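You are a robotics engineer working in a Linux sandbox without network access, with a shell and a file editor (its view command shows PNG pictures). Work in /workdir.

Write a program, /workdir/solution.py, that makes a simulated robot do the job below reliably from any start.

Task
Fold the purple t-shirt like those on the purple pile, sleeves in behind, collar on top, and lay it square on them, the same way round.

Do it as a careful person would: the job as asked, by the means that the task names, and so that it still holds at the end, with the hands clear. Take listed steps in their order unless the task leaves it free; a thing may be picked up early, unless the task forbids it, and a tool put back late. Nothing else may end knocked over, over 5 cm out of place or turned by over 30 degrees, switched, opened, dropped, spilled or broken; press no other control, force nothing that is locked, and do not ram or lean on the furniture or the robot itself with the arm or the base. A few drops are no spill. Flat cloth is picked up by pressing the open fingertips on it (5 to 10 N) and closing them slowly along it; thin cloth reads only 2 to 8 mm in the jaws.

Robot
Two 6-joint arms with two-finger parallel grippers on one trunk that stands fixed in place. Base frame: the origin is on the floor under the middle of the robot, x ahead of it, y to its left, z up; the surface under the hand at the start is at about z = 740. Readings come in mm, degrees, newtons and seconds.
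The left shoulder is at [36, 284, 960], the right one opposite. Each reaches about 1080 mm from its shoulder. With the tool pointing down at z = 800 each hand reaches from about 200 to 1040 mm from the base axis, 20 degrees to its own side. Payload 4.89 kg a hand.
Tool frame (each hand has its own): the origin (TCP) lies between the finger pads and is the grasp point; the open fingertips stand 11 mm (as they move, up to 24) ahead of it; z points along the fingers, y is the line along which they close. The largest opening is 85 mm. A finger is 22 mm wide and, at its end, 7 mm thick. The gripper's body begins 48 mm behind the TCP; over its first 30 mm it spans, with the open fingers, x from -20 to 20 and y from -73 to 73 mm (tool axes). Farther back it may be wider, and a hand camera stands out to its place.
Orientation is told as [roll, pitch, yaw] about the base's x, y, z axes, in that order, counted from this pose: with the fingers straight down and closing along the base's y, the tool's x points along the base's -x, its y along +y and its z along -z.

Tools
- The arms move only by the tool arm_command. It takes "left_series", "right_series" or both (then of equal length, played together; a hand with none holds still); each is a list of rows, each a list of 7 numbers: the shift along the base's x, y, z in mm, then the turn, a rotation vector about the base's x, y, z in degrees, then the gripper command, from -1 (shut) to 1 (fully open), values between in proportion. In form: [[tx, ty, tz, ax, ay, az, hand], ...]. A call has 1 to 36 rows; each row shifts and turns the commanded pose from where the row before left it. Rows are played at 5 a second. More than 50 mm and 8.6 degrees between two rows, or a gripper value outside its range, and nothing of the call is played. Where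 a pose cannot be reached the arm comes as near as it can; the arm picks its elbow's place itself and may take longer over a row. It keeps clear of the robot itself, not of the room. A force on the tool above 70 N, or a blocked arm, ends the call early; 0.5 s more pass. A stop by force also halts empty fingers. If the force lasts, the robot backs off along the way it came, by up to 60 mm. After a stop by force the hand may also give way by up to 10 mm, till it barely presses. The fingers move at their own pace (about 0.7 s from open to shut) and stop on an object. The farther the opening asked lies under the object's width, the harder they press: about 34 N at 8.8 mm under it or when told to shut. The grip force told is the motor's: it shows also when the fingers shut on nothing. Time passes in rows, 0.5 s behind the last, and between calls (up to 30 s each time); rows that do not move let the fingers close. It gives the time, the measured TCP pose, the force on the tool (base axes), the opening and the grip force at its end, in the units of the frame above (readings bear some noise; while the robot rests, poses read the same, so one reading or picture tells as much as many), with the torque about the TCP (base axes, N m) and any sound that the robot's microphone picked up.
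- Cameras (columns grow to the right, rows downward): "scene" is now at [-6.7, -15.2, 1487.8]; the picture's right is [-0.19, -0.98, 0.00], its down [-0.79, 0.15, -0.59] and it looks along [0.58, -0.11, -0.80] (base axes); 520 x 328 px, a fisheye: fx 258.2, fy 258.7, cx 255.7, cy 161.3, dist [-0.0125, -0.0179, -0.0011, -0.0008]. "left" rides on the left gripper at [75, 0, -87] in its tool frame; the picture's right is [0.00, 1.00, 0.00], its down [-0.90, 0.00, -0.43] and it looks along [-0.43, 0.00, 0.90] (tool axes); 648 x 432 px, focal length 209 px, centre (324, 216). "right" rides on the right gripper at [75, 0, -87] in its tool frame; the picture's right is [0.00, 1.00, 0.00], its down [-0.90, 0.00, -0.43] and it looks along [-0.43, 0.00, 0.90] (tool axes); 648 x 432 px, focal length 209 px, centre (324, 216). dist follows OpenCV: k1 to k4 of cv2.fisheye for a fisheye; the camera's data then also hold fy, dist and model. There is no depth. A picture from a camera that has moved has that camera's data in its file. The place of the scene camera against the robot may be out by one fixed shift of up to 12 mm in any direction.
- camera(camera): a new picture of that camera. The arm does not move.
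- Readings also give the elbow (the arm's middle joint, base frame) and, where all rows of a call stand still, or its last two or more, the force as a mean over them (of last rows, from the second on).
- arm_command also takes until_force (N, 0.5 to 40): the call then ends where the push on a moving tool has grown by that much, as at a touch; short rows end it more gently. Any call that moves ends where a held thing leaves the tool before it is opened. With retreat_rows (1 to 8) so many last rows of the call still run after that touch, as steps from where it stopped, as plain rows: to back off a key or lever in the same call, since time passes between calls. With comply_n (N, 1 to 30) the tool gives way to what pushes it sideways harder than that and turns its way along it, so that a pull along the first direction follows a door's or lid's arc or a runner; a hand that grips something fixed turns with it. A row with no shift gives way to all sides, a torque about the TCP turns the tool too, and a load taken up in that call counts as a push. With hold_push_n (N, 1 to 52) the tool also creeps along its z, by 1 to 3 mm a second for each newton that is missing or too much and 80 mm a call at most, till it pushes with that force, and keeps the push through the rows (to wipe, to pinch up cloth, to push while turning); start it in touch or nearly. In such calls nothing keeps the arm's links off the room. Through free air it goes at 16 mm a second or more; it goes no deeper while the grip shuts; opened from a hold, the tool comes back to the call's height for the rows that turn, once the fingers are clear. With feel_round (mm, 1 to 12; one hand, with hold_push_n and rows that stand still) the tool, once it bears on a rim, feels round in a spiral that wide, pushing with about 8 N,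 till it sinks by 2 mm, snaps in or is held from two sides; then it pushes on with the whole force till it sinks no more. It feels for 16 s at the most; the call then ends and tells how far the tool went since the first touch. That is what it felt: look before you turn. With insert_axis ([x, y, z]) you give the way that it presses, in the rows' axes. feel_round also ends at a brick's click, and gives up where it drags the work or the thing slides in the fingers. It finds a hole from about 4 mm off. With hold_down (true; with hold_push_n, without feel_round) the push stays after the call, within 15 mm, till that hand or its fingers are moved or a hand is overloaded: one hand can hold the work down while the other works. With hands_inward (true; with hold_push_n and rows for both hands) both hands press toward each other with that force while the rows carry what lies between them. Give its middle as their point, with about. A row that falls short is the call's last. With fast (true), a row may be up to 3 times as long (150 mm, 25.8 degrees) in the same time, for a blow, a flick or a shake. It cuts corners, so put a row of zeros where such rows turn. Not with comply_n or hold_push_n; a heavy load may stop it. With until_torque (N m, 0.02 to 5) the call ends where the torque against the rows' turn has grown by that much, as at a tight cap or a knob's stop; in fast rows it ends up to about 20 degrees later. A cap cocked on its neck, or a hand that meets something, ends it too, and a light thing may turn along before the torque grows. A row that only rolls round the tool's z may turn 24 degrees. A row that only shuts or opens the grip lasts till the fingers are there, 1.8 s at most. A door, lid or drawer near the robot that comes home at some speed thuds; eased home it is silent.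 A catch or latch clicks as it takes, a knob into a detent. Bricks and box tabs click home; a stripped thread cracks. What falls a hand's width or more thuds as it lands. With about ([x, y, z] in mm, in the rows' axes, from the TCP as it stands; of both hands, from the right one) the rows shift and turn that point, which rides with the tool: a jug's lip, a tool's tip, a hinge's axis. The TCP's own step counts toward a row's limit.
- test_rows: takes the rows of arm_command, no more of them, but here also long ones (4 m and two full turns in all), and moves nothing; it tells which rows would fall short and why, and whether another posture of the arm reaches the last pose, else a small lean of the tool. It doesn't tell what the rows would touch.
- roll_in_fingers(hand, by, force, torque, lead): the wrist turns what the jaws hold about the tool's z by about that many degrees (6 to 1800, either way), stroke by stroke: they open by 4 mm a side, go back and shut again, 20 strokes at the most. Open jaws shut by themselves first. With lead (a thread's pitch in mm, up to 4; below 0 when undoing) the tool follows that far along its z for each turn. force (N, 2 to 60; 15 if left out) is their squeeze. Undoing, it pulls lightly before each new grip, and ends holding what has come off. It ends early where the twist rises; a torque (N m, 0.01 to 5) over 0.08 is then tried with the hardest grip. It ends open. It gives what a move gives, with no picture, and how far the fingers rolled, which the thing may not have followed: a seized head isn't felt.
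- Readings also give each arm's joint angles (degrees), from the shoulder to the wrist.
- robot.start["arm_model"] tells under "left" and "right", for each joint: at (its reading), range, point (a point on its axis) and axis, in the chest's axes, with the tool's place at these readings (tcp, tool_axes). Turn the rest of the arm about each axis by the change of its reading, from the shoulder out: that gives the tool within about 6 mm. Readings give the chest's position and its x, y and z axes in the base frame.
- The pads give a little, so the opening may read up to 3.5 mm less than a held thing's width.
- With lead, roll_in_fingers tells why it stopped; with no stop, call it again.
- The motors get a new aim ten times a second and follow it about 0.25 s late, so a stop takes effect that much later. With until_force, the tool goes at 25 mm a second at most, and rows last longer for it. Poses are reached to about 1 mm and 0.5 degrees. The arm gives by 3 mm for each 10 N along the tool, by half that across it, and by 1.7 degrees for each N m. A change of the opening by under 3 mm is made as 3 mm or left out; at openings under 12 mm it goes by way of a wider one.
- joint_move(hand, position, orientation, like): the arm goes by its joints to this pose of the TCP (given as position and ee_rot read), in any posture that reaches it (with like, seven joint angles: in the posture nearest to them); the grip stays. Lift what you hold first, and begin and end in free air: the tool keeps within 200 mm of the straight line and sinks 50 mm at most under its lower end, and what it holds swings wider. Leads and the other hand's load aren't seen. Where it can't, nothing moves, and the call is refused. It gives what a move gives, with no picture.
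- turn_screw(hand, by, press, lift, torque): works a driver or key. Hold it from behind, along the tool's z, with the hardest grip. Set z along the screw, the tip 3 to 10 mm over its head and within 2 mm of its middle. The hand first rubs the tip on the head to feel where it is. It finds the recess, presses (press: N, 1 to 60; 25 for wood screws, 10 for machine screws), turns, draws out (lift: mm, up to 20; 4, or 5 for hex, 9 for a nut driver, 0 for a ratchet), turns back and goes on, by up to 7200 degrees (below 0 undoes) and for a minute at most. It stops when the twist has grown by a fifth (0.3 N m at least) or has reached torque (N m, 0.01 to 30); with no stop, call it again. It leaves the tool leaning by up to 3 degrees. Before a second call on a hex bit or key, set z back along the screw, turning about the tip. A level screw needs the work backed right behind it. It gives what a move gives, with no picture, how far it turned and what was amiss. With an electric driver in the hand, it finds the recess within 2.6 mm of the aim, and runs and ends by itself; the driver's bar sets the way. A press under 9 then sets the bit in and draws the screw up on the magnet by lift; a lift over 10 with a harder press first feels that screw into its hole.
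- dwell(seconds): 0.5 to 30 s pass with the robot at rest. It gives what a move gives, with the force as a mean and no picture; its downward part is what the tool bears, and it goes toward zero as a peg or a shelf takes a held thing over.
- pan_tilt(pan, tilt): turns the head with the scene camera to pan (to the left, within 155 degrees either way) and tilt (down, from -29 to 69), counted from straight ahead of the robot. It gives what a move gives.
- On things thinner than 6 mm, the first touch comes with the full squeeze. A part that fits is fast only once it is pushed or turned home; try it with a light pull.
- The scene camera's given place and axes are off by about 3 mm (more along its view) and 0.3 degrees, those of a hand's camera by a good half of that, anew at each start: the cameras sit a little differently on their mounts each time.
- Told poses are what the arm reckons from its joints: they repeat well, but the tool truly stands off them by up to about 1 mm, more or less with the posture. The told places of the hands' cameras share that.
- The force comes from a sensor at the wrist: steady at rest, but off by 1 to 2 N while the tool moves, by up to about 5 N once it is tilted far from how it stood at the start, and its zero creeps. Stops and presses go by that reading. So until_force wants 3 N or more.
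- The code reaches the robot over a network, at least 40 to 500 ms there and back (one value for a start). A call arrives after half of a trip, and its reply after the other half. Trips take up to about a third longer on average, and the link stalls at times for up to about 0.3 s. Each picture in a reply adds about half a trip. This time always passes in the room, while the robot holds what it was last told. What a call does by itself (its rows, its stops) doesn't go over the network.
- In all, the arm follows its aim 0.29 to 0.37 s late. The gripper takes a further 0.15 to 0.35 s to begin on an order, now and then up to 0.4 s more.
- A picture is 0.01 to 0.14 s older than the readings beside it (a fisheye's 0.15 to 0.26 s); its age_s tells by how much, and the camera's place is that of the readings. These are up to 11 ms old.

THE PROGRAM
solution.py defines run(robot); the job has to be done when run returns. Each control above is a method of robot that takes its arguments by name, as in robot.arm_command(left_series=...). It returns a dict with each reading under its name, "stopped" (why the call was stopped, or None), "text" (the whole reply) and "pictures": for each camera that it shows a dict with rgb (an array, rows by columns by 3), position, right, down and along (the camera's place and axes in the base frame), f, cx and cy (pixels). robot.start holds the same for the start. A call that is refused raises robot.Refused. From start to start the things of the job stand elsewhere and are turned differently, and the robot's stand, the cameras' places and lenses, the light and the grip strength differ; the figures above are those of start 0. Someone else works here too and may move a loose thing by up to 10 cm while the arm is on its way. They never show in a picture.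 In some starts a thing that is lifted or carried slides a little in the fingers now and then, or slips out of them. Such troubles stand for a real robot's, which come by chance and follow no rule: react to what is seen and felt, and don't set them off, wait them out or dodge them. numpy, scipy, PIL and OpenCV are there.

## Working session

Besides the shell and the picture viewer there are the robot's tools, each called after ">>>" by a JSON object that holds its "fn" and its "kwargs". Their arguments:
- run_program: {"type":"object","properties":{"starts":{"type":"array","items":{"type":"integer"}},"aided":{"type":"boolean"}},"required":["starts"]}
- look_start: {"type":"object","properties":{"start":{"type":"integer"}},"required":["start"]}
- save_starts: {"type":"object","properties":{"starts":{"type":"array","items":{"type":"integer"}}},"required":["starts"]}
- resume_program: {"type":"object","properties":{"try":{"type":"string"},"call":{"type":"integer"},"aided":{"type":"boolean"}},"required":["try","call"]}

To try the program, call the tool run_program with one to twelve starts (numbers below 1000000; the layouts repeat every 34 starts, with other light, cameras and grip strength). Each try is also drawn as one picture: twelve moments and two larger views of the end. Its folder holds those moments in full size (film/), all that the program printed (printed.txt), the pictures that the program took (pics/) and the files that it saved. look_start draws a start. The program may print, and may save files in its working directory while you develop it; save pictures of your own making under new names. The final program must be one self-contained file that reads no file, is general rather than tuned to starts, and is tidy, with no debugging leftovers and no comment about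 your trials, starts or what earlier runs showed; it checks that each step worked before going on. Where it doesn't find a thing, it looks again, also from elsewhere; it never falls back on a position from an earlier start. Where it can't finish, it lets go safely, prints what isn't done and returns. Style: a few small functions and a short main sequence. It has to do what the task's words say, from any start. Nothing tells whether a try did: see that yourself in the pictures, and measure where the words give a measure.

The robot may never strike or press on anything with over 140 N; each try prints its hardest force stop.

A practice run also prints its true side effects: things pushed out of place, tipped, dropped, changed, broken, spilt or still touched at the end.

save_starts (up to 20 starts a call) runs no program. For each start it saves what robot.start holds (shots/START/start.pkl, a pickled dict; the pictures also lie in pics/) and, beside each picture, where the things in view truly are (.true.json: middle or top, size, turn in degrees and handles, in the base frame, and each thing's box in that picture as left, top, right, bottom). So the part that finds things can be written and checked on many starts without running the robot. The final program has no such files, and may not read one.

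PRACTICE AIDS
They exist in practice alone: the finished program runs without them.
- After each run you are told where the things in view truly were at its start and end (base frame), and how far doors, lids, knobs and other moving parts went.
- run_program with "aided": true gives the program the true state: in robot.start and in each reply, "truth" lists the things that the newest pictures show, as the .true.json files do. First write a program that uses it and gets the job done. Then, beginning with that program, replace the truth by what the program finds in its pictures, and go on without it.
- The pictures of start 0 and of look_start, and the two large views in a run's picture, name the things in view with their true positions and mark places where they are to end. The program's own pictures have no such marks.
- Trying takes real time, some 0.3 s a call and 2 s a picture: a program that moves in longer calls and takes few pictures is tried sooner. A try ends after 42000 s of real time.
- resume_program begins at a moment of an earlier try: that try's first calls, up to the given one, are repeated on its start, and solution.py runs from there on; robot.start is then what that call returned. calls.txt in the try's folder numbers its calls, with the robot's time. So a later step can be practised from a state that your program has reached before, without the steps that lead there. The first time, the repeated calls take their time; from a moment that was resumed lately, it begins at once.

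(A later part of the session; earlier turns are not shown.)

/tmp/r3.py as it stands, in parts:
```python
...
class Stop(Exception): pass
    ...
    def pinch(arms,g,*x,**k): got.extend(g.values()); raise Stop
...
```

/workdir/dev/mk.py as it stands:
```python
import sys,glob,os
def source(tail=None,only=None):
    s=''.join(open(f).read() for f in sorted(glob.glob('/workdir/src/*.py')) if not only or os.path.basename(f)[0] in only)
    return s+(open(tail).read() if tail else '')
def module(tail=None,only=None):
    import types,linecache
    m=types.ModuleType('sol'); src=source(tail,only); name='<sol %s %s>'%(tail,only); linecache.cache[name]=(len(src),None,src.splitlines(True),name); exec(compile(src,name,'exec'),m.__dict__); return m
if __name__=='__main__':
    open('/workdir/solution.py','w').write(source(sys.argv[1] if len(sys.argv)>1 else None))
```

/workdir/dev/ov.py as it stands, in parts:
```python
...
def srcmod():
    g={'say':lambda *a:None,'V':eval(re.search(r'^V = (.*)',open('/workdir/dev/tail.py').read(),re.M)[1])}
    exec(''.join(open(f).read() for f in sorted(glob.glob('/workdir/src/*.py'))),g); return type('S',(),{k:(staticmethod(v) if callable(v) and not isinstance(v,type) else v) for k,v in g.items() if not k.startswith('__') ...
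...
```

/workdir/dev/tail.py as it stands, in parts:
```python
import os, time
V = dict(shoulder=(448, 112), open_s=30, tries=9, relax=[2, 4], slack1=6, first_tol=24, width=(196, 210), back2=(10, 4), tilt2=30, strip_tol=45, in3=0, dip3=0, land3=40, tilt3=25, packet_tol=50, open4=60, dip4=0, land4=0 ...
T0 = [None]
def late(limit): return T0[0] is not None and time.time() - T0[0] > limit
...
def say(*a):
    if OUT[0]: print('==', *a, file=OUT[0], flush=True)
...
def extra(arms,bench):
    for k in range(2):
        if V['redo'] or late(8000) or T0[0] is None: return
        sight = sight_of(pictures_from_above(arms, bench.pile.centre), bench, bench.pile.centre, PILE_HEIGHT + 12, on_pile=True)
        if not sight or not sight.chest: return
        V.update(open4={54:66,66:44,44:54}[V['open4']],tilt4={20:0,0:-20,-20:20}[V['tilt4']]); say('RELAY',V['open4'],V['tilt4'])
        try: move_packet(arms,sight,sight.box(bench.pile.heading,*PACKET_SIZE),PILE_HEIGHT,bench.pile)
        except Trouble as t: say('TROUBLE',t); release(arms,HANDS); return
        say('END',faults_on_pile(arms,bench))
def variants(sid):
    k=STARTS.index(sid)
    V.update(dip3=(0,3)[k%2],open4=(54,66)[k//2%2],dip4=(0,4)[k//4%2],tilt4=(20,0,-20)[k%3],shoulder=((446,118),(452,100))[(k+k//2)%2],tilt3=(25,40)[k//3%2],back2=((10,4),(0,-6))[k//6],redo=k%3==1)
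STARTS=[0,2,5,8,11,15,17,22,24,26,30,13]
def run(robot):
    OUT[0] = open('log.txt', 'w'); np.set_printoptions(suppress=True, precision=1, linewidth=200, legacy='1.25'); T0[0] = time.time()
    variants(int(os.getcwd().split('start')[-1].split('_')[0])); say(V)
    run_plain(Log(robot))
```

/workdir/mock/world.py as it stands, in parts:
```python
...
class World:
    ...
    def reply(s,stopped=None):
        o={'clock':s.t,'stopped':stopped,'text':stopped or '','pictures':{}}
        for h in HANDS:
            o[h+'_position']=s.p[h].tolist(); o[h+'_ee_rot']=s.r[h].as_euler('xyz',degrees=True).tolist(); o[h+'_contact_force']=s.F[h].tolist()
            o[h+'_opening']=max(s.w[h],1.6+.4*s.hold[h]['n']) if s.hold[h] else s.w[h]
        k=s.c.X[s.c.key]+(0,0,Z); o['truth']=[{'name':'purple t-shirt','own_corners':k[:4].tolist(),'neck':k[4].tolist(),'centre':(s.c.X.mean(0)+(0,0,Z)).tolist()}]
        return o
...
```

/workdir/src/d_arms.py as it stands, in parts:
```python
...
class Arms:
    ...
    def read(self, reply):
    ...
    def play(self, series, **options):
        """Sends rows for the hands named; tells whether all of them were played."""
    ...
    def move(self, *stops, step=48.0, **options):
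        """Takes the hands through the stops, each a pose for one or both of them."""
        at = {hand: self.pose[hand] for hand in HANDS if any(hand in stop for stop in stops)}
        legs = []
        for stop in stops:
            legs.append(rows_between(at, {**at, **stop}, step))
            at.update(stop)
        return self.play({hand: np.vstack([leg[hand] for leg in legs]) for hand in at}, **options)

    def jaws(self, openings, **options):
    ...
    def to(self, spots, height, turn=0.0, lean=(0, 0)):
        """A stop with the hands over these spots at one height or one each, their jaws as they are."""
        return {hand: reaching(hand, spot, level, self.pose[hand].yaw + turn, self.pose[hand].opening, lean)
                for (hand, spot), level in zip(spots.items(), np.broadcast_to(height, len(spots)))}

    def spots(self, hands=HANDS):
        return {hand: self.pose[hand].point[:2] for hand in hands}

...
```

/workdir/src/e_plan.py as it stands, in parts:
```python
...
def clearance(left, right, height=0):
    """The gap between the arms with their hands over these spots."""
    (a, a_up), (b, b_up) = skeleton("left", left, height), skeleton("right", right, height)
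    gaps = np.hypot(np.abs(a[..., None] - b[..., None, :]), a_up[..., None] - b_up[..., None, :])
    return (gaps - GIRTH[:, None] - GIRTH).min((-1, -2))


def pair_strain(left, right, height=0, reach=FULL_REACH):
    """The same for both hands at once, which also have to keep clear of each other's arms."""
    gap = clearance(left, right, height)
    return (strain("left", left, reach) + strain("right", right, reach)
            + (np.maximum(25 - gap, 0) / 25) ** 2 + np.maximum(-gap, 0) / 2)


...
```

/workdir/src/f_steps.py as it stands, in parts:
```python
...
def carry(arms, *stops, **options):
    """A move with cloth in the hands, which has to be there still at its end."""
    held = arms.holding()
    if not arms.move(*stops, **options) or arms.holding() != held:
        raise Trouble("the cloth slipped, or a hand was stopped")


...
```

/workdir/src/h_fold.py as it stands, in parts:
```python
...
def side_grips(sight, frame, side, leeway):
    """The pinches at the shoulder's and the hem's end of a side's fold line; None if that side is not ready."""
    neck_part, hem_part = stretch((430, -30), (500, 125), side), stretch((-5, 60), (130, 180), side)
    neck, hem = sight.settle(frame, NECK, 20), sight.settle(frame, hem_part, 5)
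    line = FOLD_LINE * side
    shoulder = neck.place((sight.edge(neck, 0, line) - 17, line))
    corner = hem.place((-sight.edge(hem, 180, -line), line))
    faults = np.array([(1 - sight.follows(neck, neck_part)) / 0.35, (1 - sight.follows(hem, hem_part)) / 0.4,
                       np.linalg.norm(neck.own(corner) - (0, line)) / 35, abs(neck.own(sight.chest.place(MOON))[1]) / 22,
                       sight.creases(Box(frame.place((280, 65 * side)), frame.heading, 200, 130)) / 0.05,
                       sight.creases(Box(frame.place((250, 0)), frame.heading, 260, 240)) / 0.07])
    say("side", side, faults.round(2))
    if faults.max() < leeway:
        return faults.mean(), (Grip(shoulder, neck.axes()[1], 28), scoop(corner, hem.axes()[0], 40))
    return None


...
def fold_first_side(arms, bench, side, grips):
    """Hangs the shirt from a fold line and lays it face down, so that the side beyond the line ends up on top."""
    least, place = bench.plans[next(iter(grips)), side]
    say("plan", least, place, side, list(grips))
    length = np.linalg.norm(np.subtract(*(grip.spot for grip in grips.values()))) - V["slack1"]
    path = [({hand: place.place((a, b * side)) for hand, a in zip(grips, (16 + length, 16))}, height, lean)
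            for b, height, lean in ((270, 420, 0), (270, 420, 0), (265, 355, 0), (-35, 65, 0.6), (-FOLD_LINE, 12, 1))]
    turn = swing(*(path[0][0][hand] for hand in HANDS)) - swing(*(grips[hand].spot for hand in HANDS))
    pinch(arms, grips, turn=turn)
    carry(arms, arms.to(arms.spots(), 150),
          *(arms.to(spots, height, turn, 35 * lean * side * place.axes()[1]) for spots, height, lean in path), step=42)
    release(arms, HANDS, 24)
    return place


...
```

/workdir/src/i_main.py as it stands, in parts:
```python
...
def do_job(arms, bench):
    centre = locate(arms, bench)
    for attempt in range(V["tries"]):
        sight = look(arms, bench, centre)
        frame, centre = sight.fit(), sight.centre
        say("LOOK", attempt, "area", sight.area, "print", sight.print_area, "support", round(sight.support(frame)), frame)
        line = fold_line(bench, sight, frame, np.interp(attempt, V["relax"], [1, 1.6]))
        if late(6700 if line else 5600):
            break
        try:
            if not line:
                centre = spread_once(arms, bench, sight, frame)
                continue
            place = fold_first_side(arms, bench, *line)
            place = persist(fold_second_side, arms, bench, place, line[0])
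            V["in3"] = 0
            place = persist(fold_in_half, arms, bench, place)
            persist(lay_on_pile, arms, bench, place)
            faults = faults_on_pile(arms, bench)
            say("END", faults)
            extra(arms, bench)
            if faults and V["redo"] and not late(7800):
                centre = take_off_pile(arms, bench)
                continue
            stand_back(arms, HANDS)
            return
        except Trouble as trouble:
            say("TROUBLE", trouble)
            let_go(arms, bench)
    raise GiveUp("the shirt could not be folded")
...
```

```bash
cd /workdir; ls runs/013_start24/pics/*.png | xargs -n1 basename | tr '\n' ' '; tail -5 runs/013_start24/calls.txt; cat dev/looks.py | head -30
python3 - <<'E'
s=open('src/e_plan.py').read()
s=s.replace('''    gap = clearance(left, right, height)
''','''    gap = np.minimum(clearance(left, right, height), clearance(left, right, max(height, 180)) + 15)
''')
open('src/e_plan.py','w').write(s)
s=open('src/d_arms.py').read()
s=s.replace('''        return self.play({hand: np.vstack([leg[hand] for leg in legs]) for hand in at}, **options)
''','''        played = self.play({hand: np.vstack([leg[hand] for leg in legs]) for hand in at}, **options)
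        return played and all(np.linalg.norm(self.pose[hand].point - pose.point) < 25 for hand, pose in at.items())
''')
open('src/d_arms.py','w').write(s)
s=open('src/h_fold.py').read()
s=s.replace("260, 240)) / 0.07])","260, 240)) / 0.2])")
s=s.replace('''    pinch(arms, grips, turn=turn)
    carry(arms, arms.to(arms.spots(), 150),
''','''    pinch(arms, grips, turn=turn)
    say("hem reads", arms.reply[list(grips)[1] + "_opening"])
    carry(arms, arms.to(arms.spots(), 150),
''')
open('src/h_fold.py','w').write(s)
s=open('src/i_main.py').read()
s=s.replace("late(6700 if line else 5600)","late(V['cap'] + 900 * bool(line))").replace("not late(7800)","not late(V['cap'])")
open('src/i_main.py','w').write(s)
s=open('dev/tail.py').read()
s=s.replace("V = dict(","V = dict(cap=1500, ")
a=s.index("def variants(sid):"); b=s.index("def run(robot):")
s=s[:a]+"def variants(sid): pass\n"+s[b:]
s=s.replace("variants(int(os.getcwd().split('start')[-1].split('_')[0]))","variants(os.getcwd())").replace("late(8000) or T0[0] is None","not V.get('relay')")
open('dev/tail.py','w').write(s)
E
python3 dev/mk.py dev/tail.py; head -4 dev/tail.py
```

```text
000_left.png 000_right.png 000_scene.png 002_scene.png 003_scene.png 005_left.png 006_right.png 007_scene.png 014_scene.png 021_left.png 022_right.png 023_scene.png 030_scene.png 037_left.png 038_right.png 039_scene.png 047_scene.png 054_left.png 055_right.png 056_scene.png 39 96.8 s arm_command
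40 99.2 s arm_command
41 99.4 s camera
42 99.7 s camera
43 100.0 s camera
import sys,glob,re,os;sys.path.insert(0,'/workdir/dev')
from ld import *
def looks(run):
    fs=sorted(glob.glob(run+'/pics/*.png')); out=[]
    for a,b in zip(fs,fs[1:]):
        if a.endswith('_left.png') and b.endswith('_right.png') and '000_' not in a: out.append((a,b))
    return out
def merged(a,b,half=350,res=1.6,c=None):
    A,B=load(a),load(b)
    if c is None: c=(A['position'][:2]+B['position'][:2])/2
    va,vb=[topview(p,c[0]-half,c[0]+half,c[1]-half,c[1]+half,res,745) for p in (A,B)]
    v=va.copy(); n=v.shape[1]//2; v[:,n:]=vb[:,n:]; return v


import os, time
V = dict(cap=1500, shoulder=(448, 112), open_s=30, tries=9, relax=[2, 4], slack1=6, first_tol=24, width=(196, 210), back2=(10, 4), tilt2=30, strip_tol=45, in3=0, dip3=0, land3=40, tilt3=25, packet_tol=50, open4=60, dip4=0, land4=0, tilt4=20, rel4=30, redo=0)
```

```bash
cd /workdir; ls; ls src dev runs | head -150; wc -l src/*
```

```text
dev
mock
pics
runs
shots
solution.py
src
start0
dev:
cal.py
dry.py
e1.py
e2.py
e3.py
e4.py
e5.py
fits.py
layouts.pkl
layouts.py
ld.py
lib.py
looks.py
mk.py
mont.py
old
ov.py
ov2.py
ov3.py
piles.py
pinches.py
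seq.py
sol_008.py
sol_012.py
sol_013.py
speed.py
starts.py
tail.py

runs:
002_start1
004_start0
005_start0
005_start10
005_start2
006_start0
006_start12
006_start4
006_start7
007_start0
007_start11
007_start17
007_start18
007_start21
007_start22
007_start24
007_start26
007_start30
007_start31
007_start4
007_start7
008_start0
008_start10
008_start11
008_start15
008_start2
008_start27
008_start30
008_start33
008_start4
008_start5
008_start8
008_start9
009_start8
010_start2
011_start11
012_start0
012_start11
012_start15
012_start17
012_start2
012_start22
012_start24
012_start26
012_start30
012_start4
012_start5
012_start8
013_start0
013_start11
013_start13
013_start15
013_start17
013_start2
013_start22
013_start24
013_start26
013_start30
013_start5
013_start8
014_start0

src:
a_head.py
b_see.py
c_shirt.py
d_arms.py
e_plan.py
f_steps.py
g_spread.py
h_fold.py
i_main.py
   86 src/a_head.py
  131 src/b_see.py
  170 src/c_shirt.py
  183 src/d_arms.py
  110 src/e_plan.py
  142 src/f_steps.py
  107 src/g_spread.py
  190 src/h_fold.py
   54 src/i_main.py
 1173 total
```

```bash
cd /workdir; cat src/a_head.py src/d_arms.py src/e_plan.py
```

```text
"""Spread out the crumpled t-shirt, fold it like those on the pile and lay it on them."""
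import itertools
from collections import namedtuple

import cv2
import numpy as np
from scipy import ndimage
from scipy.optimize import least_squares
from scipy.spatial import cKDTree
from scipy.spatial.transform import Rotation

HANDS = ("left", "right")
TABLE_Z = 740.0
PILE_HEIGHT = 41.0
FOLDED_SIZE = (215.0, 200.0)
FOLDED_PRINT = (-62.0, 20.0)
PACKET_SIZE = (234.0, 207.0)


class Trouble(Exception):
    """A step has failed; the shirt has to be put down and looked at again."""


class Missed(Trouble):
    """A pinch has caught nothing, and the shirt lies as it did."""


class GiveUp(Exception):
    """The job cannot be finished."""


# ---------------------------------------------------------------- plane geometry

def unit(v):
    return np.asarray(v, float) / (np.linalg.norm(v, axis=-1, keepdims=True) + 1e-9)


def along(degrees):
    return np.array([np.cos(np.radians(degrees)), np.sin(np.radians(degrees))])


def bearing(v):
    return np.degrees(np.arctan2(v[1], v[0]))


def across(v):
    return np.asarray(v)[..., ::-1] * (-1, 1)


def wrap(degrees, period=360.0):
    return (degrees + period / 2) % period - period / 2


class Box(namedtuple("Box", "centre heading length width", defaults=(0, 0))):
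    """A rectangle in the plane. Its own coordinates run along the heading and to the left of it."""

    def axes(self):
        return np.array([along(self.heading), along(self.heading + 90)])

    def place(self, own):
        return self.centre + np.asarray(own, float) @ self.axes()

    def own(self, points):
        return (np.asarray(points, float)[..., :2] - self.centre) @ self.axes().T

    def outside(self, points):
        """Signed distance of points from the outline, negative within."""
        over = np.abs(self.own(points)) - (self.length / 2, self.width / 2)
        return np.linalg.norm(np.maximum(over, 0), axis=-1) + np.minimum(over.max(-1), 0)

    def corners(self):
        return self.place(np.array([[1, 1], [1, -1], [-1, -1], [-1, 1]]) * (self.length / 2, self.width / 2))


def box_round(points):
    """The smallest rectangle round the points, headed along its longer side."""
    centre, (a, b), angle = cv2.minAreaRect(np.asarray(points, np.float32))
    return Box(np.array(centre), angle + (0 if a >= b else 90), max(a, b), min(a, b))


def snug(box, outline):
    """The rectangle near the box whose sides follow the outline best, whatever sticks out here and there."""
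    numbers = least_squares(lambda p: Box(p[:2], *p[2:]).outside(outline), [*box.centre, *box[1:]],
                            loss="cauchy", f_scale=5).x
    return Box(numbers[:2], *numbers[2:])


# ---------------------------------------------------------------- the arms

SIDE = {"left": 1, "right": -1}
BASE = {hand: np.array([60.0, 420.0 * side]) for hand, side in SIDE.items()}
SHOULDER_Z, UPPER_ARM, FOREARM, WRIST_OFFSET, HAND_LENGTH, FINGERTIP = 960.0, 425.0, 392.0, 134.0, 264.0, 22.0
ARM_SPAN = (170.0, 803.0)
UPRIGHT_REACH = 895.0
FULL_REACH = 1035.0


class Pose(namedtuple("Pose", "point yaw lean opening")):
    """Where the fingertips are, the hand's turn, the way it leans (degrees along x and y), the jaws' opening."""

    def rotation(self):
        return (Rotation.from_rotvec([self.lean[1], -self.lean[0], 0], degrees=True)
                * Rotation.from_euler("z", self.yaw, degrees=True))

    def pointing(self):
        angle = np.radians(np.linalg.norm(self.lean))
        return np.append(unit(self.lean) * np.sin(angle), -np.cos(angle))

    def tcp(self):
        return self.point - FINGERTIP * self.pointing()

    def blend(self, other, part):
        return Pose(*(a + (b - a) * part for a, b in zip(self[:3], other[:3])), other.opening)

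    def shifted(self, x=0.0, y=0.0, z=0.0):
        return self._replace(point=self.point + (x, y, z))


def arm_heading(hand, point):
    """The direction of the upright plane in which the arm lies when its wrist is over the point."""
    offset = point[:2] - BASE[hand]
    return bearing(offset) + SIDE[hand] * np.degrees(np.arcsin(WRIST_OFFSET / max(np.linalg.norm(offset), 140)))


def arm_span(hand, pose):
    """How far the forearm's end has to be from the shoulder for this pose."""
    pointing = pose.pointing()
    wrist = pose.point - HAND_LENGTH * pointing
    outward = along(arm_heading(hand, wrist))
    wrist = wrist - 100 * unit(np.cross(pointing, np.append(across(outward), 0)))
    return np.hypot(max((wrist[:2] - BASE[hand]) @ outward, 0), wrist[2] - SHOULDER_Z)


def reaching(hand, spot, height, yaw, opening=0.0, lean=(0, 0), outward=None):
    """The pose at that height over the table, leaning otherwise than asked only where the arm's length needs it."""
    point = np.append(spot, TABLE_Z + height)
    heading = arm_heading(hand, point)
    asked = Pose(point, heading + np.clip(yaw - heading, -160, 160), np.asarray(lean, float), opening)
    most = np.interp(height, [0, 150], [40, 70]) * np.sign(arm_span(hand, asked) - ARM_SPAN[0])
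    utmost = asked._replace(lean=most * along(heading if outward is None else outward))
    poses = (asked.blend(utmost, part) for part in np.linspace(0, 1, 36))
    return next((pose for pose in poses if ARM_SPAN[0] <= arm_span(hand, pose) <= ARM_SPAN[1]), utmost)


def pinching(hand, grip, others, turn):
    """Both fingertips on the table, the camera away from the other hand, the wrist free for the turn to come."""
    heading = arm_heading(hand, grip.spot)
    distance = np.linalg.norm(grip.spot - BASE[hand])
    liked, freedom = heading, np.interp(distance, [UPRIGHT_REACH, FULL_REACH], [60, 10])
    if distance < UPRIGHT_REACH:
        inward = sum(200 * unit(other - grip.spot) / np.linalg.norm(other - grip.spot) for other in others)
        away = np.clip(wrap(bearing(along(heading) + 2 * inward) - heading), -60, 60)
        liked, freedom = heading + (away if abs(turn) < 30 else np.clip(-turn / 2, -70, 70)), 90
    yaw = liked + np.clip(wrap(bearing(grip.inward) + 90 - liked, 180), -freedom, freedom)
    pose = reaching(hand, grip.spot, 0, yaw, grip.opening, grip.dip * grip.inward, outward=yaw)
    return pose.shifted(z=11 * np.sin(np.radians(np.linalg.norm(pose.lean))))


def swing(left, right):
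    """How far the line through both hands is turned from lying square in front of the robot."""
    return wrap(bearing(left - right) - 90)


def between(start, end, part):
    """The hands' poses part of the way along; two hands swing round each other instead of cutting the corner."""
    poses = {hand: start[hand].blend(end[hand], part) for hand in start}
    if len(poses) == 2:
        first, now, last = ([p[hand].point[:2] for hand in HANDS] for p in (start, poses, end))
        angle, distance = (np.interp(part, [0, 1], values) for values in
                           zip(*((swing(*pair), np.linalg.norm(np.subtract(*pair))) for pair in (first, last))))
        missing = distance * along(angle + 90) - np.subtract(*now)
        poses = {hand: pose.shifted(*SIDE[hand] * missing / 2) for hand, pose in poses.items()}
    return poses


def rows_between(start, end, step):
    """The fewest rows that take the hands from start to end by at most step mm a row."""
    for count in itertools.count(1):
        path = [between(start, end, i / count) for i in range(count + 1)]
        rows = {hand: np.array([[*(b.tcp() - a.tcp()), *(b.rotation() * a.rotation().inv()).as_rotvec(degrees=True),
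                                 b.opening / 42.5 - 1] for a, b in itertools.pairwise(p[hand] for p in path)])
                for hand in start}
        every = np.vstack(list(rows.values()))
        turn = max(abs(end[hand].yaw - start[hand].yaw) for hand in start) / count
        if np.linalg.norm(every[:, :3], axis=1).max() <= step and max(turn, *np.linalg.norm(every[:, 3:6], axis=1)) <= 8:
            return rows


class Arms:
    """Moves the two hands through poses and keeps track of where they are."""

    def __init__(self, robot):
        self.robot = robot
        self.pan = None
        self.let_go_at = []
        self.pose = {}
        for hand in HANDS:
            opening = robot.start[hand + "_opening"]
            self.pose[hand] = Pose(None, 0.0, None, min(opening, 85.0) if opening > 15 else 0.0)
        self.read(robot.start)

    def read(self, reply):
        self.reply = reply
        for hand, last in self.pose.items():
            rotation = Rotation.from_euler("xyz", reply[hand + "_ee_rot"], degrees=True)
            pointing = rotation.apply([0, 0, -1])
            lean = unit(pointing[:2]) * np.degrees(np.arccos(min(1.0, -pointing[2])))
            upright = Rotation.from_rotvec([lean[1], -lean[0], 0], degrees=True).inv() * rotation
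            point = reply[hand + "_position"] + FINGERTIP * pointing
            heading = arm_heading(hand, point)
            yaw = heading + wrap(upright.as_rotvec(degrees=True)[2] - heading)
            self.pose[hand] = Pose(point, yaw, lean, last.opening)

    def play(self, series, **options):
        """Sends rows for the hands named; tells whether all of them were played."""
        for first in range(0, len(next(iter(series.values()))), 36):
            part = {hand + "_series": np.array(rows[first:first + 36], float).tolist() for hand, rows in series.items()}
            self.read(self.robot.arm_command(**part, **options))
            for hand in series:
                self.pose[hand] = self.pose[hand]._replace(opening=(part[hand + "_series"][-1][6] + 1) * 42.5)
            if self.reply["stopped"]:
                return False
        return True

    def move(self, *stops, step=48.0, **options):
        """Takes the hands through the stops, each a pose for one or both of them."""
        at = {hand: self.pose[hand] for hand in HANDS if any(hand in stop for stop in stops)}
        legs = []
        for stop in stops:
            legs.append(rows_between(at, {**at, **stop}, step))
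            at.update(stop)
        played = self.play({hand: np.vstack([leg[hand] for leg in legs]) for hand in at}, **options)
        return played and all(np.linalg.norm(self.pose[hand].point - pose.point) < 25 for hand, pose in at.items())

    def jaws(self, openings, **options):
        """Rows that stand still, one for each of a hand's openings."""
        return self.play({hand: [[0] * 6 + [mm / 42.5 - 1] for mm in series] for hand, series in openings.items()}, **options)

    def to(self, spots, height, turn=0.0, lean=(0, 0)):
        """A stop with the hands over these spots at one height or one each, their jaws as they are."""
        return {hand: reaching(hand, spot, level, self.pose[hand].yaw + turn, self.pose[hand].opening, lean)
                for (hand, spot), level in zip(spots.items(), np.broadcast_to(height, len(spots)))}

    def spots(self, hands=HANDS):
        return {hand: self.pose[hand].point[:2] for hand in hands}

    def turn_to(self, spots):
        """The turn of the line through both hands when they go to these spots."""
        return swing(spots["left"], spots["right"]) - swing(*self.spots().values())

    def holding(self, least=0.6):
        return [hand for hand in HANDS if self.pose[hand].opening == 0 and self.reply[hand + "_opening"] > least]

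    def held_near(self, point):
        """Whether a hand last let go of the cloth about here."""
        return any(np.linalg.norm(point - spot) < 60 for spot in self.let_go_at)

    def face(self, spot):
        """Turns the head to the spot, unless it is well in view already."""
        if abs(self.pan - bearing(spot)) > 20:
            self.turn_head(bearing(spot))

    def turn_head(self, pan):
        self.pan = float(pan)
        self.robot.pan_tilt(pan=self.pan, tilt=47)

    def picture(self, camera):
        return self.robot.camera(camera=camera)["pictures"][camera]



# ---------------------------------------------------------------- where to work

TOO_AWKWARD = 8.0
FOLD_LINE = 102.0
CORNER = 82.0
SLIDES = (0, 75, 150, 225, 300)
GIRTH = np.array([105, 105, 145, 100, 55, 55, 60, 60], np.float32)


def strain(hand, spots, reach=FULL_REACH):
    """How awkward it is for the hand to reach the spots: nothing when near, a lot when it cannot."""
    distance = np.linalg.norm(spots - BASE[hand], axis=-1)
    return ((np.maximum(distance - reach + 160, 0) / 160) ** 2 + np.maximum(distance - reach, 0) / 2
            + np.maximum(330 - distance, 0) / 20)


def skeleton(hand, spots, height):
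    """Points along the arm, from the shoulder to the gripper, with the hand over the spots."""
    offset = ((spots - BASE[hand]) @ (1, 1j)).astype(np.complex64)
    distance = np.maximum(np.abs(offset), 250)
    outward = offset / distance * np.exp(1j * SIDE[hand] * np.arcsin(WRIST_OFFSET / distance))
    tip = np.sqrt(distance ** 2 - WRIST_OFFSET ** 2) + 1j * np.float32(TABLE_Z + height - SHOULDER_Z)
    wrist = tip - 100 + 1j * np.float32(HAND_LENGTH)
    span = np.minimum(np.abs(wrist), ARM_SPAN[1])
    wrist = wrist / np.abs(wrist) * span
    elbow = UPPER_ARM * wrist / span * np.exp(1j * np.arccos((UPPER_ARM ** 2 + span ** 2 - FOREARM ** 2) / (2 * UPPER_ARM * span)))
    in_plane = np.stack([elbow / 3, elbow * 2 / 3, elbow, (elbow + wrist) / 2, wrist, wrist, wrist + 100, (wrist + 100 + tip) / 2], -1)
    inward = np.float32([1, 1, 1, 0, 0, 1, 1, 1]) * WRIST_OFFSET * SIDE[hand]
    return np.complex64(BASE[hand] @ (1, 1j)) + outward[..., None] * (in_plane.real - 1j * inward), in_plane.imag


def clearance(left, right, height=0):
    """The gap between the arms with their hands over these spots."""
    (a, a_up), (b, b_up) = skeleton("left", left, height), skeleton("right", right, height)
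    gaps = np.hypot(np.abs(a[..., None] - b[..., None, :]), a_up[..., None] - b_up[..., None, :])
    return (gaps - GIRTH[:, None] - GIRTH).min((-1, -2))


def pair_strain(left, right, height=0, reach=FULL_REACH):
    """The same for both hands at once, which also have to keep clear of each other's arms."""
    gap = np.minimum(clearance(left, right, height), clearance(left, right, max(height, 180)) + 15)
    return (strain("left", left, reach) + strain("right", right, reach)
            + (np.maximum(25 - gap, 0) / 25) ** 2 + np.maximum(-gap, 0) / 2)


def either_way(first, second):
    return np.minimum(pair_strain(first, second), pair_strain(second, first))


def hands_for(first, second):
    """The hands that take two spots, shared out the easier way."""
    return HANDS if pair_strain(first, second) <= pair_strain(second, first) else HANDS[::-1]


class Bench:
    """The table and the pile on it."""

    def __init__(self, table, pile):
        self.table, self.pile = table, pile
        own = np.mgrid[-table.length / 2:table.length / 2:25, -table.width / 2:table.width / 2:25]
        spots = table.place(own.reshape(2, -1).T)
        self.spots = spots[np.minimum(strain("left", spots), strain("right", spots)) < 30]
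        self.plans = {(hand, side): self.plan_folds(hand, side) for hand in HANDS for side in (1, -1)}

    def crowding(self, spots):
        """The cost of cloth lying at the spots: nothing when well on the table and clear of the pile."""
        clear = np.minimum(-self.table.outside(spots) - 15, self.pile.outside(spots) - 35)
        return (np.clip(60 - clear, 0, 60) / 60) ** 2 + np.maximum(-clear, 0) / 10

    def cover(self, at, lengthwise, crosswise):
        """The cost of cloth covering a rectangle of own coordinates."""
        return sum(self.crowding(at(a, b)) for a in np.linspace(*lengthwise, 3) for b in np.linspace(*crosswise, 3))

    def best(self, headings, cost):
        """The least cost and its frame; cost gets a heading and a function that places own coordinates."""
        found = []
        for heading in headings:
            costs = cost(heading, lambda *own: Box(self.spots, heading).place(own))
            found.append((costs.min(), Box(self.spots[costs.argmin()], heading)))
        return min(found, key=lambda entry: entry[0])

    def halving(self, at, slide):
        """The cost of sliding a strip along itself, collar first, and folding it in half there."""
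        def corners(lengthwise, height=0):
            return pair_strain(at(lengthwise, -CORNER), at(lengthwise, CORNER), height)
        return (corners(440) + corners(425 + slide, 75) + 2 * corners(25 + slide) + slide / 200
                + self.cover(at, (slide, slide + 235), (-FOLD_LINE, FOLD_LINE)))

    def plan_folds(self, shoulder_hand, side):
        """Where to lay the shirt face down, that side still open, so that all further folds are within reach."""
        def cost(heading, at):
            def ends(upper, lower, height=0):
                pair = at(upper[0], upper[1] * side), at(lower[0], lower[1] * side)
                return pair_strain(*pair[::SIDE[shoulder_hand]], height)
            return (ends((435, 250), (16, 250), 350) + ends((435, -FOLD_LINE), (16, -FOLD_LINE))
                    + ends((345, 240), (22, 155)) + ends((350, -10), (22, 65))
                    + np.min([self.halving(at, slide) for slide in SLIDES[::2]], 0)
                    + 2 * self.cover(at, (0, 465), (-FOLD_LINE * side, 169 * side)) + 2 * self.crowding(at(360, 256 * side))
                    + (wrap(heading + 180 - self.pile.heading) / 120) ** 2)
        return self.best(180 - SIDE[shoulder_hand] * np.arange(0, 81, 10), cost)

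    def drawback(self, shoulder_hand, sides=(1, -1)):
        """How much worse than need be the folding goes with the shoulder in that hand."""
        return min(self.plans[shoulder_hand, side][0] for side in sides) - min(cost for cost, _ in self.plans.values())

    def side_strain(self, shoulder, hem):
        """How awkward it is to take a side of the shirt by its two ends and to go on from there."""
        return np.minimum(pair_strain(shoulder, hem) + self.drawback("left"), pair_strain(hem, shoulder) + self.drawback("right"))
```

```bash
cd /workdir; cat src/f_steps.py src/g_spread.py
```

```text
# ---------------------------------------------------------------- looking

def survey(arms):
    """Finds the table and the pile, turning the head until it has."""
    pictures = list(arms.robot.start["pictures"].values())
    for pan in (0, -40, 40):
        arms.turn_head(pan)
        pictures.insert(0, arms.picture("scene"))
        table = find_table(pictures)
        pile = next(filter(None, (find_pile(picture, np.array([600.0, 0.0]), 800) for picture in pictures)), None)
        if table and pile:
            return Bench(table, pile)
        stand_back(arms, HANDS)
    raise GiveUp("the table or the pile was not found")


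def stand_back(arms, hands):
    arms.move({hand: reaching(hand, BASE[hand] + (380, 30 * SIDE[hand]), 420, 0, 85) for hand in hands})


def locate(arms, bench):
    """Roughly where the loose shirt lies, as the head's camera sees it."""
    grid = Grid((800, 0), 900, 5.0)
    free = (bench.pile.outside(grid.points) > 40) & (bench.table.outside(grid.points) < 0)
    for pan in (None, -40, 40):
        if pan:
            stand_back(arms, HANDS)
            arms.turn_head(pan)
        cloth, _ = cloth_masks(grid.view(arms.picture("scene"), TABLE_Z + 15), grid.step)
        for part in blobs(cloth & free, 6000 / grid.step ** 2):
            return grid.points[part].mean(0)
    raise GiveUp("the loose shirt was not found")


def overhead(hand, spot, height):
    """The pose from which the hand's camera looks down on the spot and on what lies inward of it."""
    offset = spot - BASE[hand]
    spot = BASE[hand] + unit(offset) * np.clip(np.linalg.norm(offset), 330, 870)
    return reaching(hand, spot, height, -90 * SIDE[hand], 85)


def pictures_from_above(arms, centre):
    arms.move({hand: overhead(hand, centre + (0, 130 * SIDE[hand]), 430) for hand in HANDS})
    return [arms.picture(hand) for hand in HANDS]


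def look(arms, bench, centre, thickness=4):
    """The loose shirt from above, with both hands' cameras."""
    for _ in range(4):
        pictures = pictures_from_above(arms, centre)
        bench.pile = find_pile(arms.picture("scene"), bench.pile.centre, 150) or bench.pile
        sight = sight_of(pictures, bench, centre, thickness)
        if sight and abs(sight.centre[1] - centre[1]) < 120:
            return sight
        centre = sight.centre if sight else locate(arms, bench)
    raise GiveUp("the loose shirt was not found")


def print_faces_robot(arms, bench):
    """Whether the head's camera sees the print on the shirt that hangs between the hands."""
    picture = arms.picture("scene")
    below = (arms.pose["left"].point + arms.pose["right"].point) / 2 - (0, 0, 170)
    pixel = project(picture, below[None])[0, ::-1]
    purple = is_purple(picture["rgb"])
    parts = blobs(morph(purple, cv2.MORPH_OPEN, 1), 300)
    if not parts:
        raise Trouble("no shirt hangs between the hands")
    shirt = min(parts, key=lambda part: np.linalg.norm(np.argwhere(part) - pixel, axis=1).min())
    redness, _, brightness = colours(picture["rgb"])
    pale = np.uint8((redness < np.median(redness[shirt]) - 0.15) & (brightness > np.median(brightness[shirt]) + 0.4))
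    pile = project(picture, np.column_stack([bench.pile.corners(), [TABLE_Z + PILE_HEIGHT] * 4]))
    if np.abs(pile).max() < 1000:
        cv2.fillConvexPoly(pale, np.int32(pile), 0)
    count = (pale & ~purple & ndimage.binary_fill_holes(morph(shirt, cv2.MORPH_CLOSE, 4))).sum()
    say("print pixels", count)
    return count > 50


# ---------------------------------------------------------------- handling cloth

def pinch(arms, grips, thickness=6.0, push=7, turn=0.0):
    """Presses open fingertips on the cloth and closes them."""
    poses = {hand: pinching(hand, grip, [grips[other].spot for other in grips if other != hand], turn)
             for hand, grip in grips.items()}
    above = {hand: reaching(hand, pose.point[:2], 120, pose.yaw, pose.opening) for hand, pose in poses.items()}
    if not arms.move(above, {hand: pose.shifted(z=thickness + 2) for hand, pose in poses.items()}):
        raise Trouble("the hands were stopped on their way to the cloth")
    arms.jaws({hand: [grip.opening] * 3 + [0] for hand, grip in grips.items()}, hold_push_n=push, insert_axis=[0, 0, -1])
    if len(arms.holding(1.0)) < len(grips):
        raise Missed("a pinch missed the cloth")


def carry(arms, *stops, **options):
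    """A move with cloth in the hands, which has to be there still at its end."""
    held = arms.holding()
    if not arms.move(*stops, **options) or arms.holding() != held:
        raise Trouble("the cloth slipped, or a hand was stopped")


def release(arms, hands, opening=34.0):
    """Opens the jaws, draws the fingers back along themselves and lifts them."""
    arms.let_go_at = list(arms.spots(hands).values())
    arms.jaws({hand: [opening] for hand in hands})
    back = {hand: arms.pose[hand].shifted(*-35 * arms.pose[hand].pointing()) for hand in hands}
    arms.move(back, {hand: reaching(hand, pose.point[:2], pose.point[2] - TABLE_Z + 80, pose.yaw, opening)
                     for hand, pose in back.items()})


def lay_strip(arms, bench, hand):
    """Hangs the shirt from one hand and lays it out in a line, both ends within reach."""
    def cost(heading, at):
        return (strain(hand, at(0, 0)) + strain(hand, at(500, 0), 930) + either_way(at(0, 0), at(480, 0))
                + bench.cover(at, (0, 500), (-90, 90)))
    _, frame = bench.best(range(0, 360, 20), cost)
    carry(arms, arms.to(arms.spots([hand]), max(250, arms.pose[hand].point[2] - TABLE_Z)),
          *(arms.to({hand: frame.place((a, 0))}, height) for a, height in ((500, 590), (60, 60), (0, 15))))
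    release(arms, [hand])
    return frame.place((250, 0))


def let_go(arms, bench):
    """Puts down whatever is still held after a step has failed, and lifts the hands."""
    for _ in range(3):
        held = arms.holding()
        aloft = [hand for hand in held if arms.pose[hand].point[2] > TABLE_Z + 100]
        try:
            if len(aloft) == 1:
                free = [hand for hand in HANDS if hand not in aloft]
                release(arms, free)
                stand_back(arms, free)
                lay_strip(arms, bench, aloft[0])
            else:
                if aloft:
                    carry(arms, arms.to(arms.spots(), 70))
                release(arms, HANDS)
            return
        except Trouble:
            continue
    release(arms, HANDS)




# ---------------------------------------------------------------- spreading

# How the shirt hangs when taken at two places: its depth, and how far it stands out beside the hands.
Hang = namedtuple("Hang", "depth margin")
BY_SHOULDERS, BY_SIDE, BY_HEM, BY_ANY = Hang(455, 110), Hang(400, 50), Hang(490, 90), Hang(510, 40)


def landmark(arms, sight, frame, wanted, beyond, side):
    """The point of the outline that stands for a point of the pattern, and how doubtful it is."""
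    point = sight.nearest(frame.place(np.multiply(beyond, (1, side))))
    gap = np.linalg.norm(point - frame.place(np.multiply(wanted, (1, side))))
    rumpled = sight.creases(Box(point, 0, 120, 120))
    return point, gap / 25 + 4 * rumpled + 3 * (arms.held_near(point) and (gap > 18 or rumpled > 0.3))


def known_holds(arms, sight, frame):
    """Holds by the shoulders and the hem's corners, each with its doubt."""
    shoulders = [landmark(arms, sight, frame, V["shoulder"], V["shoulder"], side) for side in (1, -1)]
    corners = [landmark(arms, sight, frame, HEM_CORNER, (-45, 215), side) for side in (1, -1)]
    for hang, extra, pair in ((BY_SHOULDERS, 0, shoulders), (BY_HEM, 1.5, corners),
                              *((BY_SIDE, 1.5, pair) for pair in zip(shoulders, corners))):
        points, doubts = zip(*pair)
        yield extra + sum(doubts) + 4 * all(map(arms.held_near, points)), hang, points


def blind_holds(arms, sight):
    """Holds for a shape that tells little: a wad by its ends, else a long edge that was not held last."""
    if sight.area < 55000:
        distances = np.linalg.norm(sight.outline[:, None] - sight.outline, axis=-1)
        yield 8, BY_ANY, sight.outline[list(np.unravel_index(distances.argmax(), distances.shape))]
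    corners = cv2.approxPolyDP(cv2.convexHull(np.float32(sight.outline)), 28, True)[:, 0].astype(float)
    for points in zip(corners, np.roll(corners, 1, 0)):
        yield 13 - min(np.linalg.norm(np.subtract(*points)), 400) / 100 + 2 * sum(map(arms.held_near, points)) ** 2, BY_ANY, points


def holds(arms, bench, sight, frame):
    """The ways to hang the shirt by two points of its outline that are within reach, the most promising first."""
    candidates = list(blind_holds(arms, sight))
    if sight.area > 70000 and (sight.chest or sight.support(frame) > 560):
        candidates += known_holds(arms, sight, frame)
    found = []
    for (doubt, hang, points), hands in itertools.product(candidates, (HANDS, HANDS[::-1])):
        grips = {hand: sight.grip(point, V["open_s"] if hang is BY_SHOULDERS else 40) for hand, point in zip(hands, points)}
        left, right = (grips[hand].spot for hand in HANDS)
        if pair_strain(left, right) < TOO_AWKWARD and np.linalg.norm(left - right) > 175:
            onward = min(bench.drawback(hands[0]), 6) if hang is BY_SIDE else 0
            found.append((doubt + pair_strain(left, right) / 4 + abs(swing(left, right)) / 300 + onward, hang, grips))
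    found.sort(key=lambda entry: entry[0])
    say("holds", [(round(d, 1), h.depth) for d, h, _ in found[:5]])
    return [entry[1:] for entry in found]


def hang_up(arms, bench, height):
    """Lifts the shirt in front of the head's camera and draws it just taut; gives the distance of the hands."""
    width = np.linalg.norm(np.subtract(*arms.spots().values()))
    _, frame = bench.best(range(-15, 16, 15), lambda heading, at: (
        pair_strain(at(0, 230), at(0, -230), height, 980) + bench.cover(at, (-60, 60), (-230, 230))
        + (np.linalg.norm(at(0, 0) - (620, 100), axis=-1) / 200) ** 2))
    close, wide = ({hand: frame.place((0, SIDE[hand] * distance / 2)) for hand in HANDS} for distance in (width - 15, 620))
    carry(arms, arms.to(arms.spots(), 150), arms.to(close, height, arms.turn_to(close)))
    arms.face(frame.centre)
    arms.move(arms.to(wide, height), step=12, until_force=3.5)
    if len(arms.holding()) < 2:
        raise Trouble("the cloth slipped")
    return np.linalg.norm(np.subtract(*arms.spots().values())) - 8


def next_strain(bench, hang, at, side):
    """How awkward the next hold is likely to be once the shirt is laid out."""
    if hang is BY_SIDE:
        return pair_strain(at(255, 210 * side), at(255, -210 * side))
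    if hang is BY_SHOULDERS:
        return np.mean([bench.side_strain(at(0, FOLD_LINE * edge), at(410, FOLD_LINE * edge)) for edge in (1, -1)], 0)
    return pair_strain(at(420, 150 * side), at(420, -150 * side))


def lay_out(arms, bench, hang, width, side):
    """Lays the hanging shirt down, trailing behind the hands; side 1 trails it away from the robot."""
    half, start = width / 2, hang.depth + 10

    def cost(heading, at):
        return (pair_strain(at(0, side * half), at(0, -side * half))
                + pair_strain(at(start, side * half), at(start, -side * half), start, 1000)
                + bench.cover(at, (0, min(hang.depth, 460)), (-half - hang.margin, half + hang.margin))
                + next_strain(bench, hang, at, side))
    least, frame = bench.best(90 * (1 - side) + np.arange(-75, 76, 15), cost)
    say("lay", round(least, 1), frame, side, width)
    path = [({hand: frame.place((a, side * SIDE[hand] * half)) for hand in HANDS}, height)
            for a, height in ((start, start + 30), (start, start + 30), (60, 35), (0, 10))]
    turn = arms.turn_to(path[0][0])
    carry(arms, *(arms.to(spots, height, turn) for spots, height in path), step=45)
    release(arms, HANDS)
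    return frame.place((220, 0))


def spread_once(arms, bench, sight, frame):
    """Takes the shirt up and lays it out face up, more open than it was; gives where it then lies."""
    for hang, grips in holds(arms, bench, sight, frame):
        pinch(arms, grips, turn=-swing(*(grips[hand].spot for hand in HANDS)))
        width = hang_up(arms, bench, hang.depth + 50)
        return lay_out(arms, bench, hang, width, -1 if print_faces_robot(arms, bench) else 1)
    hand, point = min(itertools.product(HANDS, sight.outline[::4]), key=lambda entry: strain(*entry))
    stand_back(arms, [other for other in HANDS if other != hand])
    pinch(arms, {hand: sight.grip(point)})
    return lay_strip(arms, bench, hand)
```

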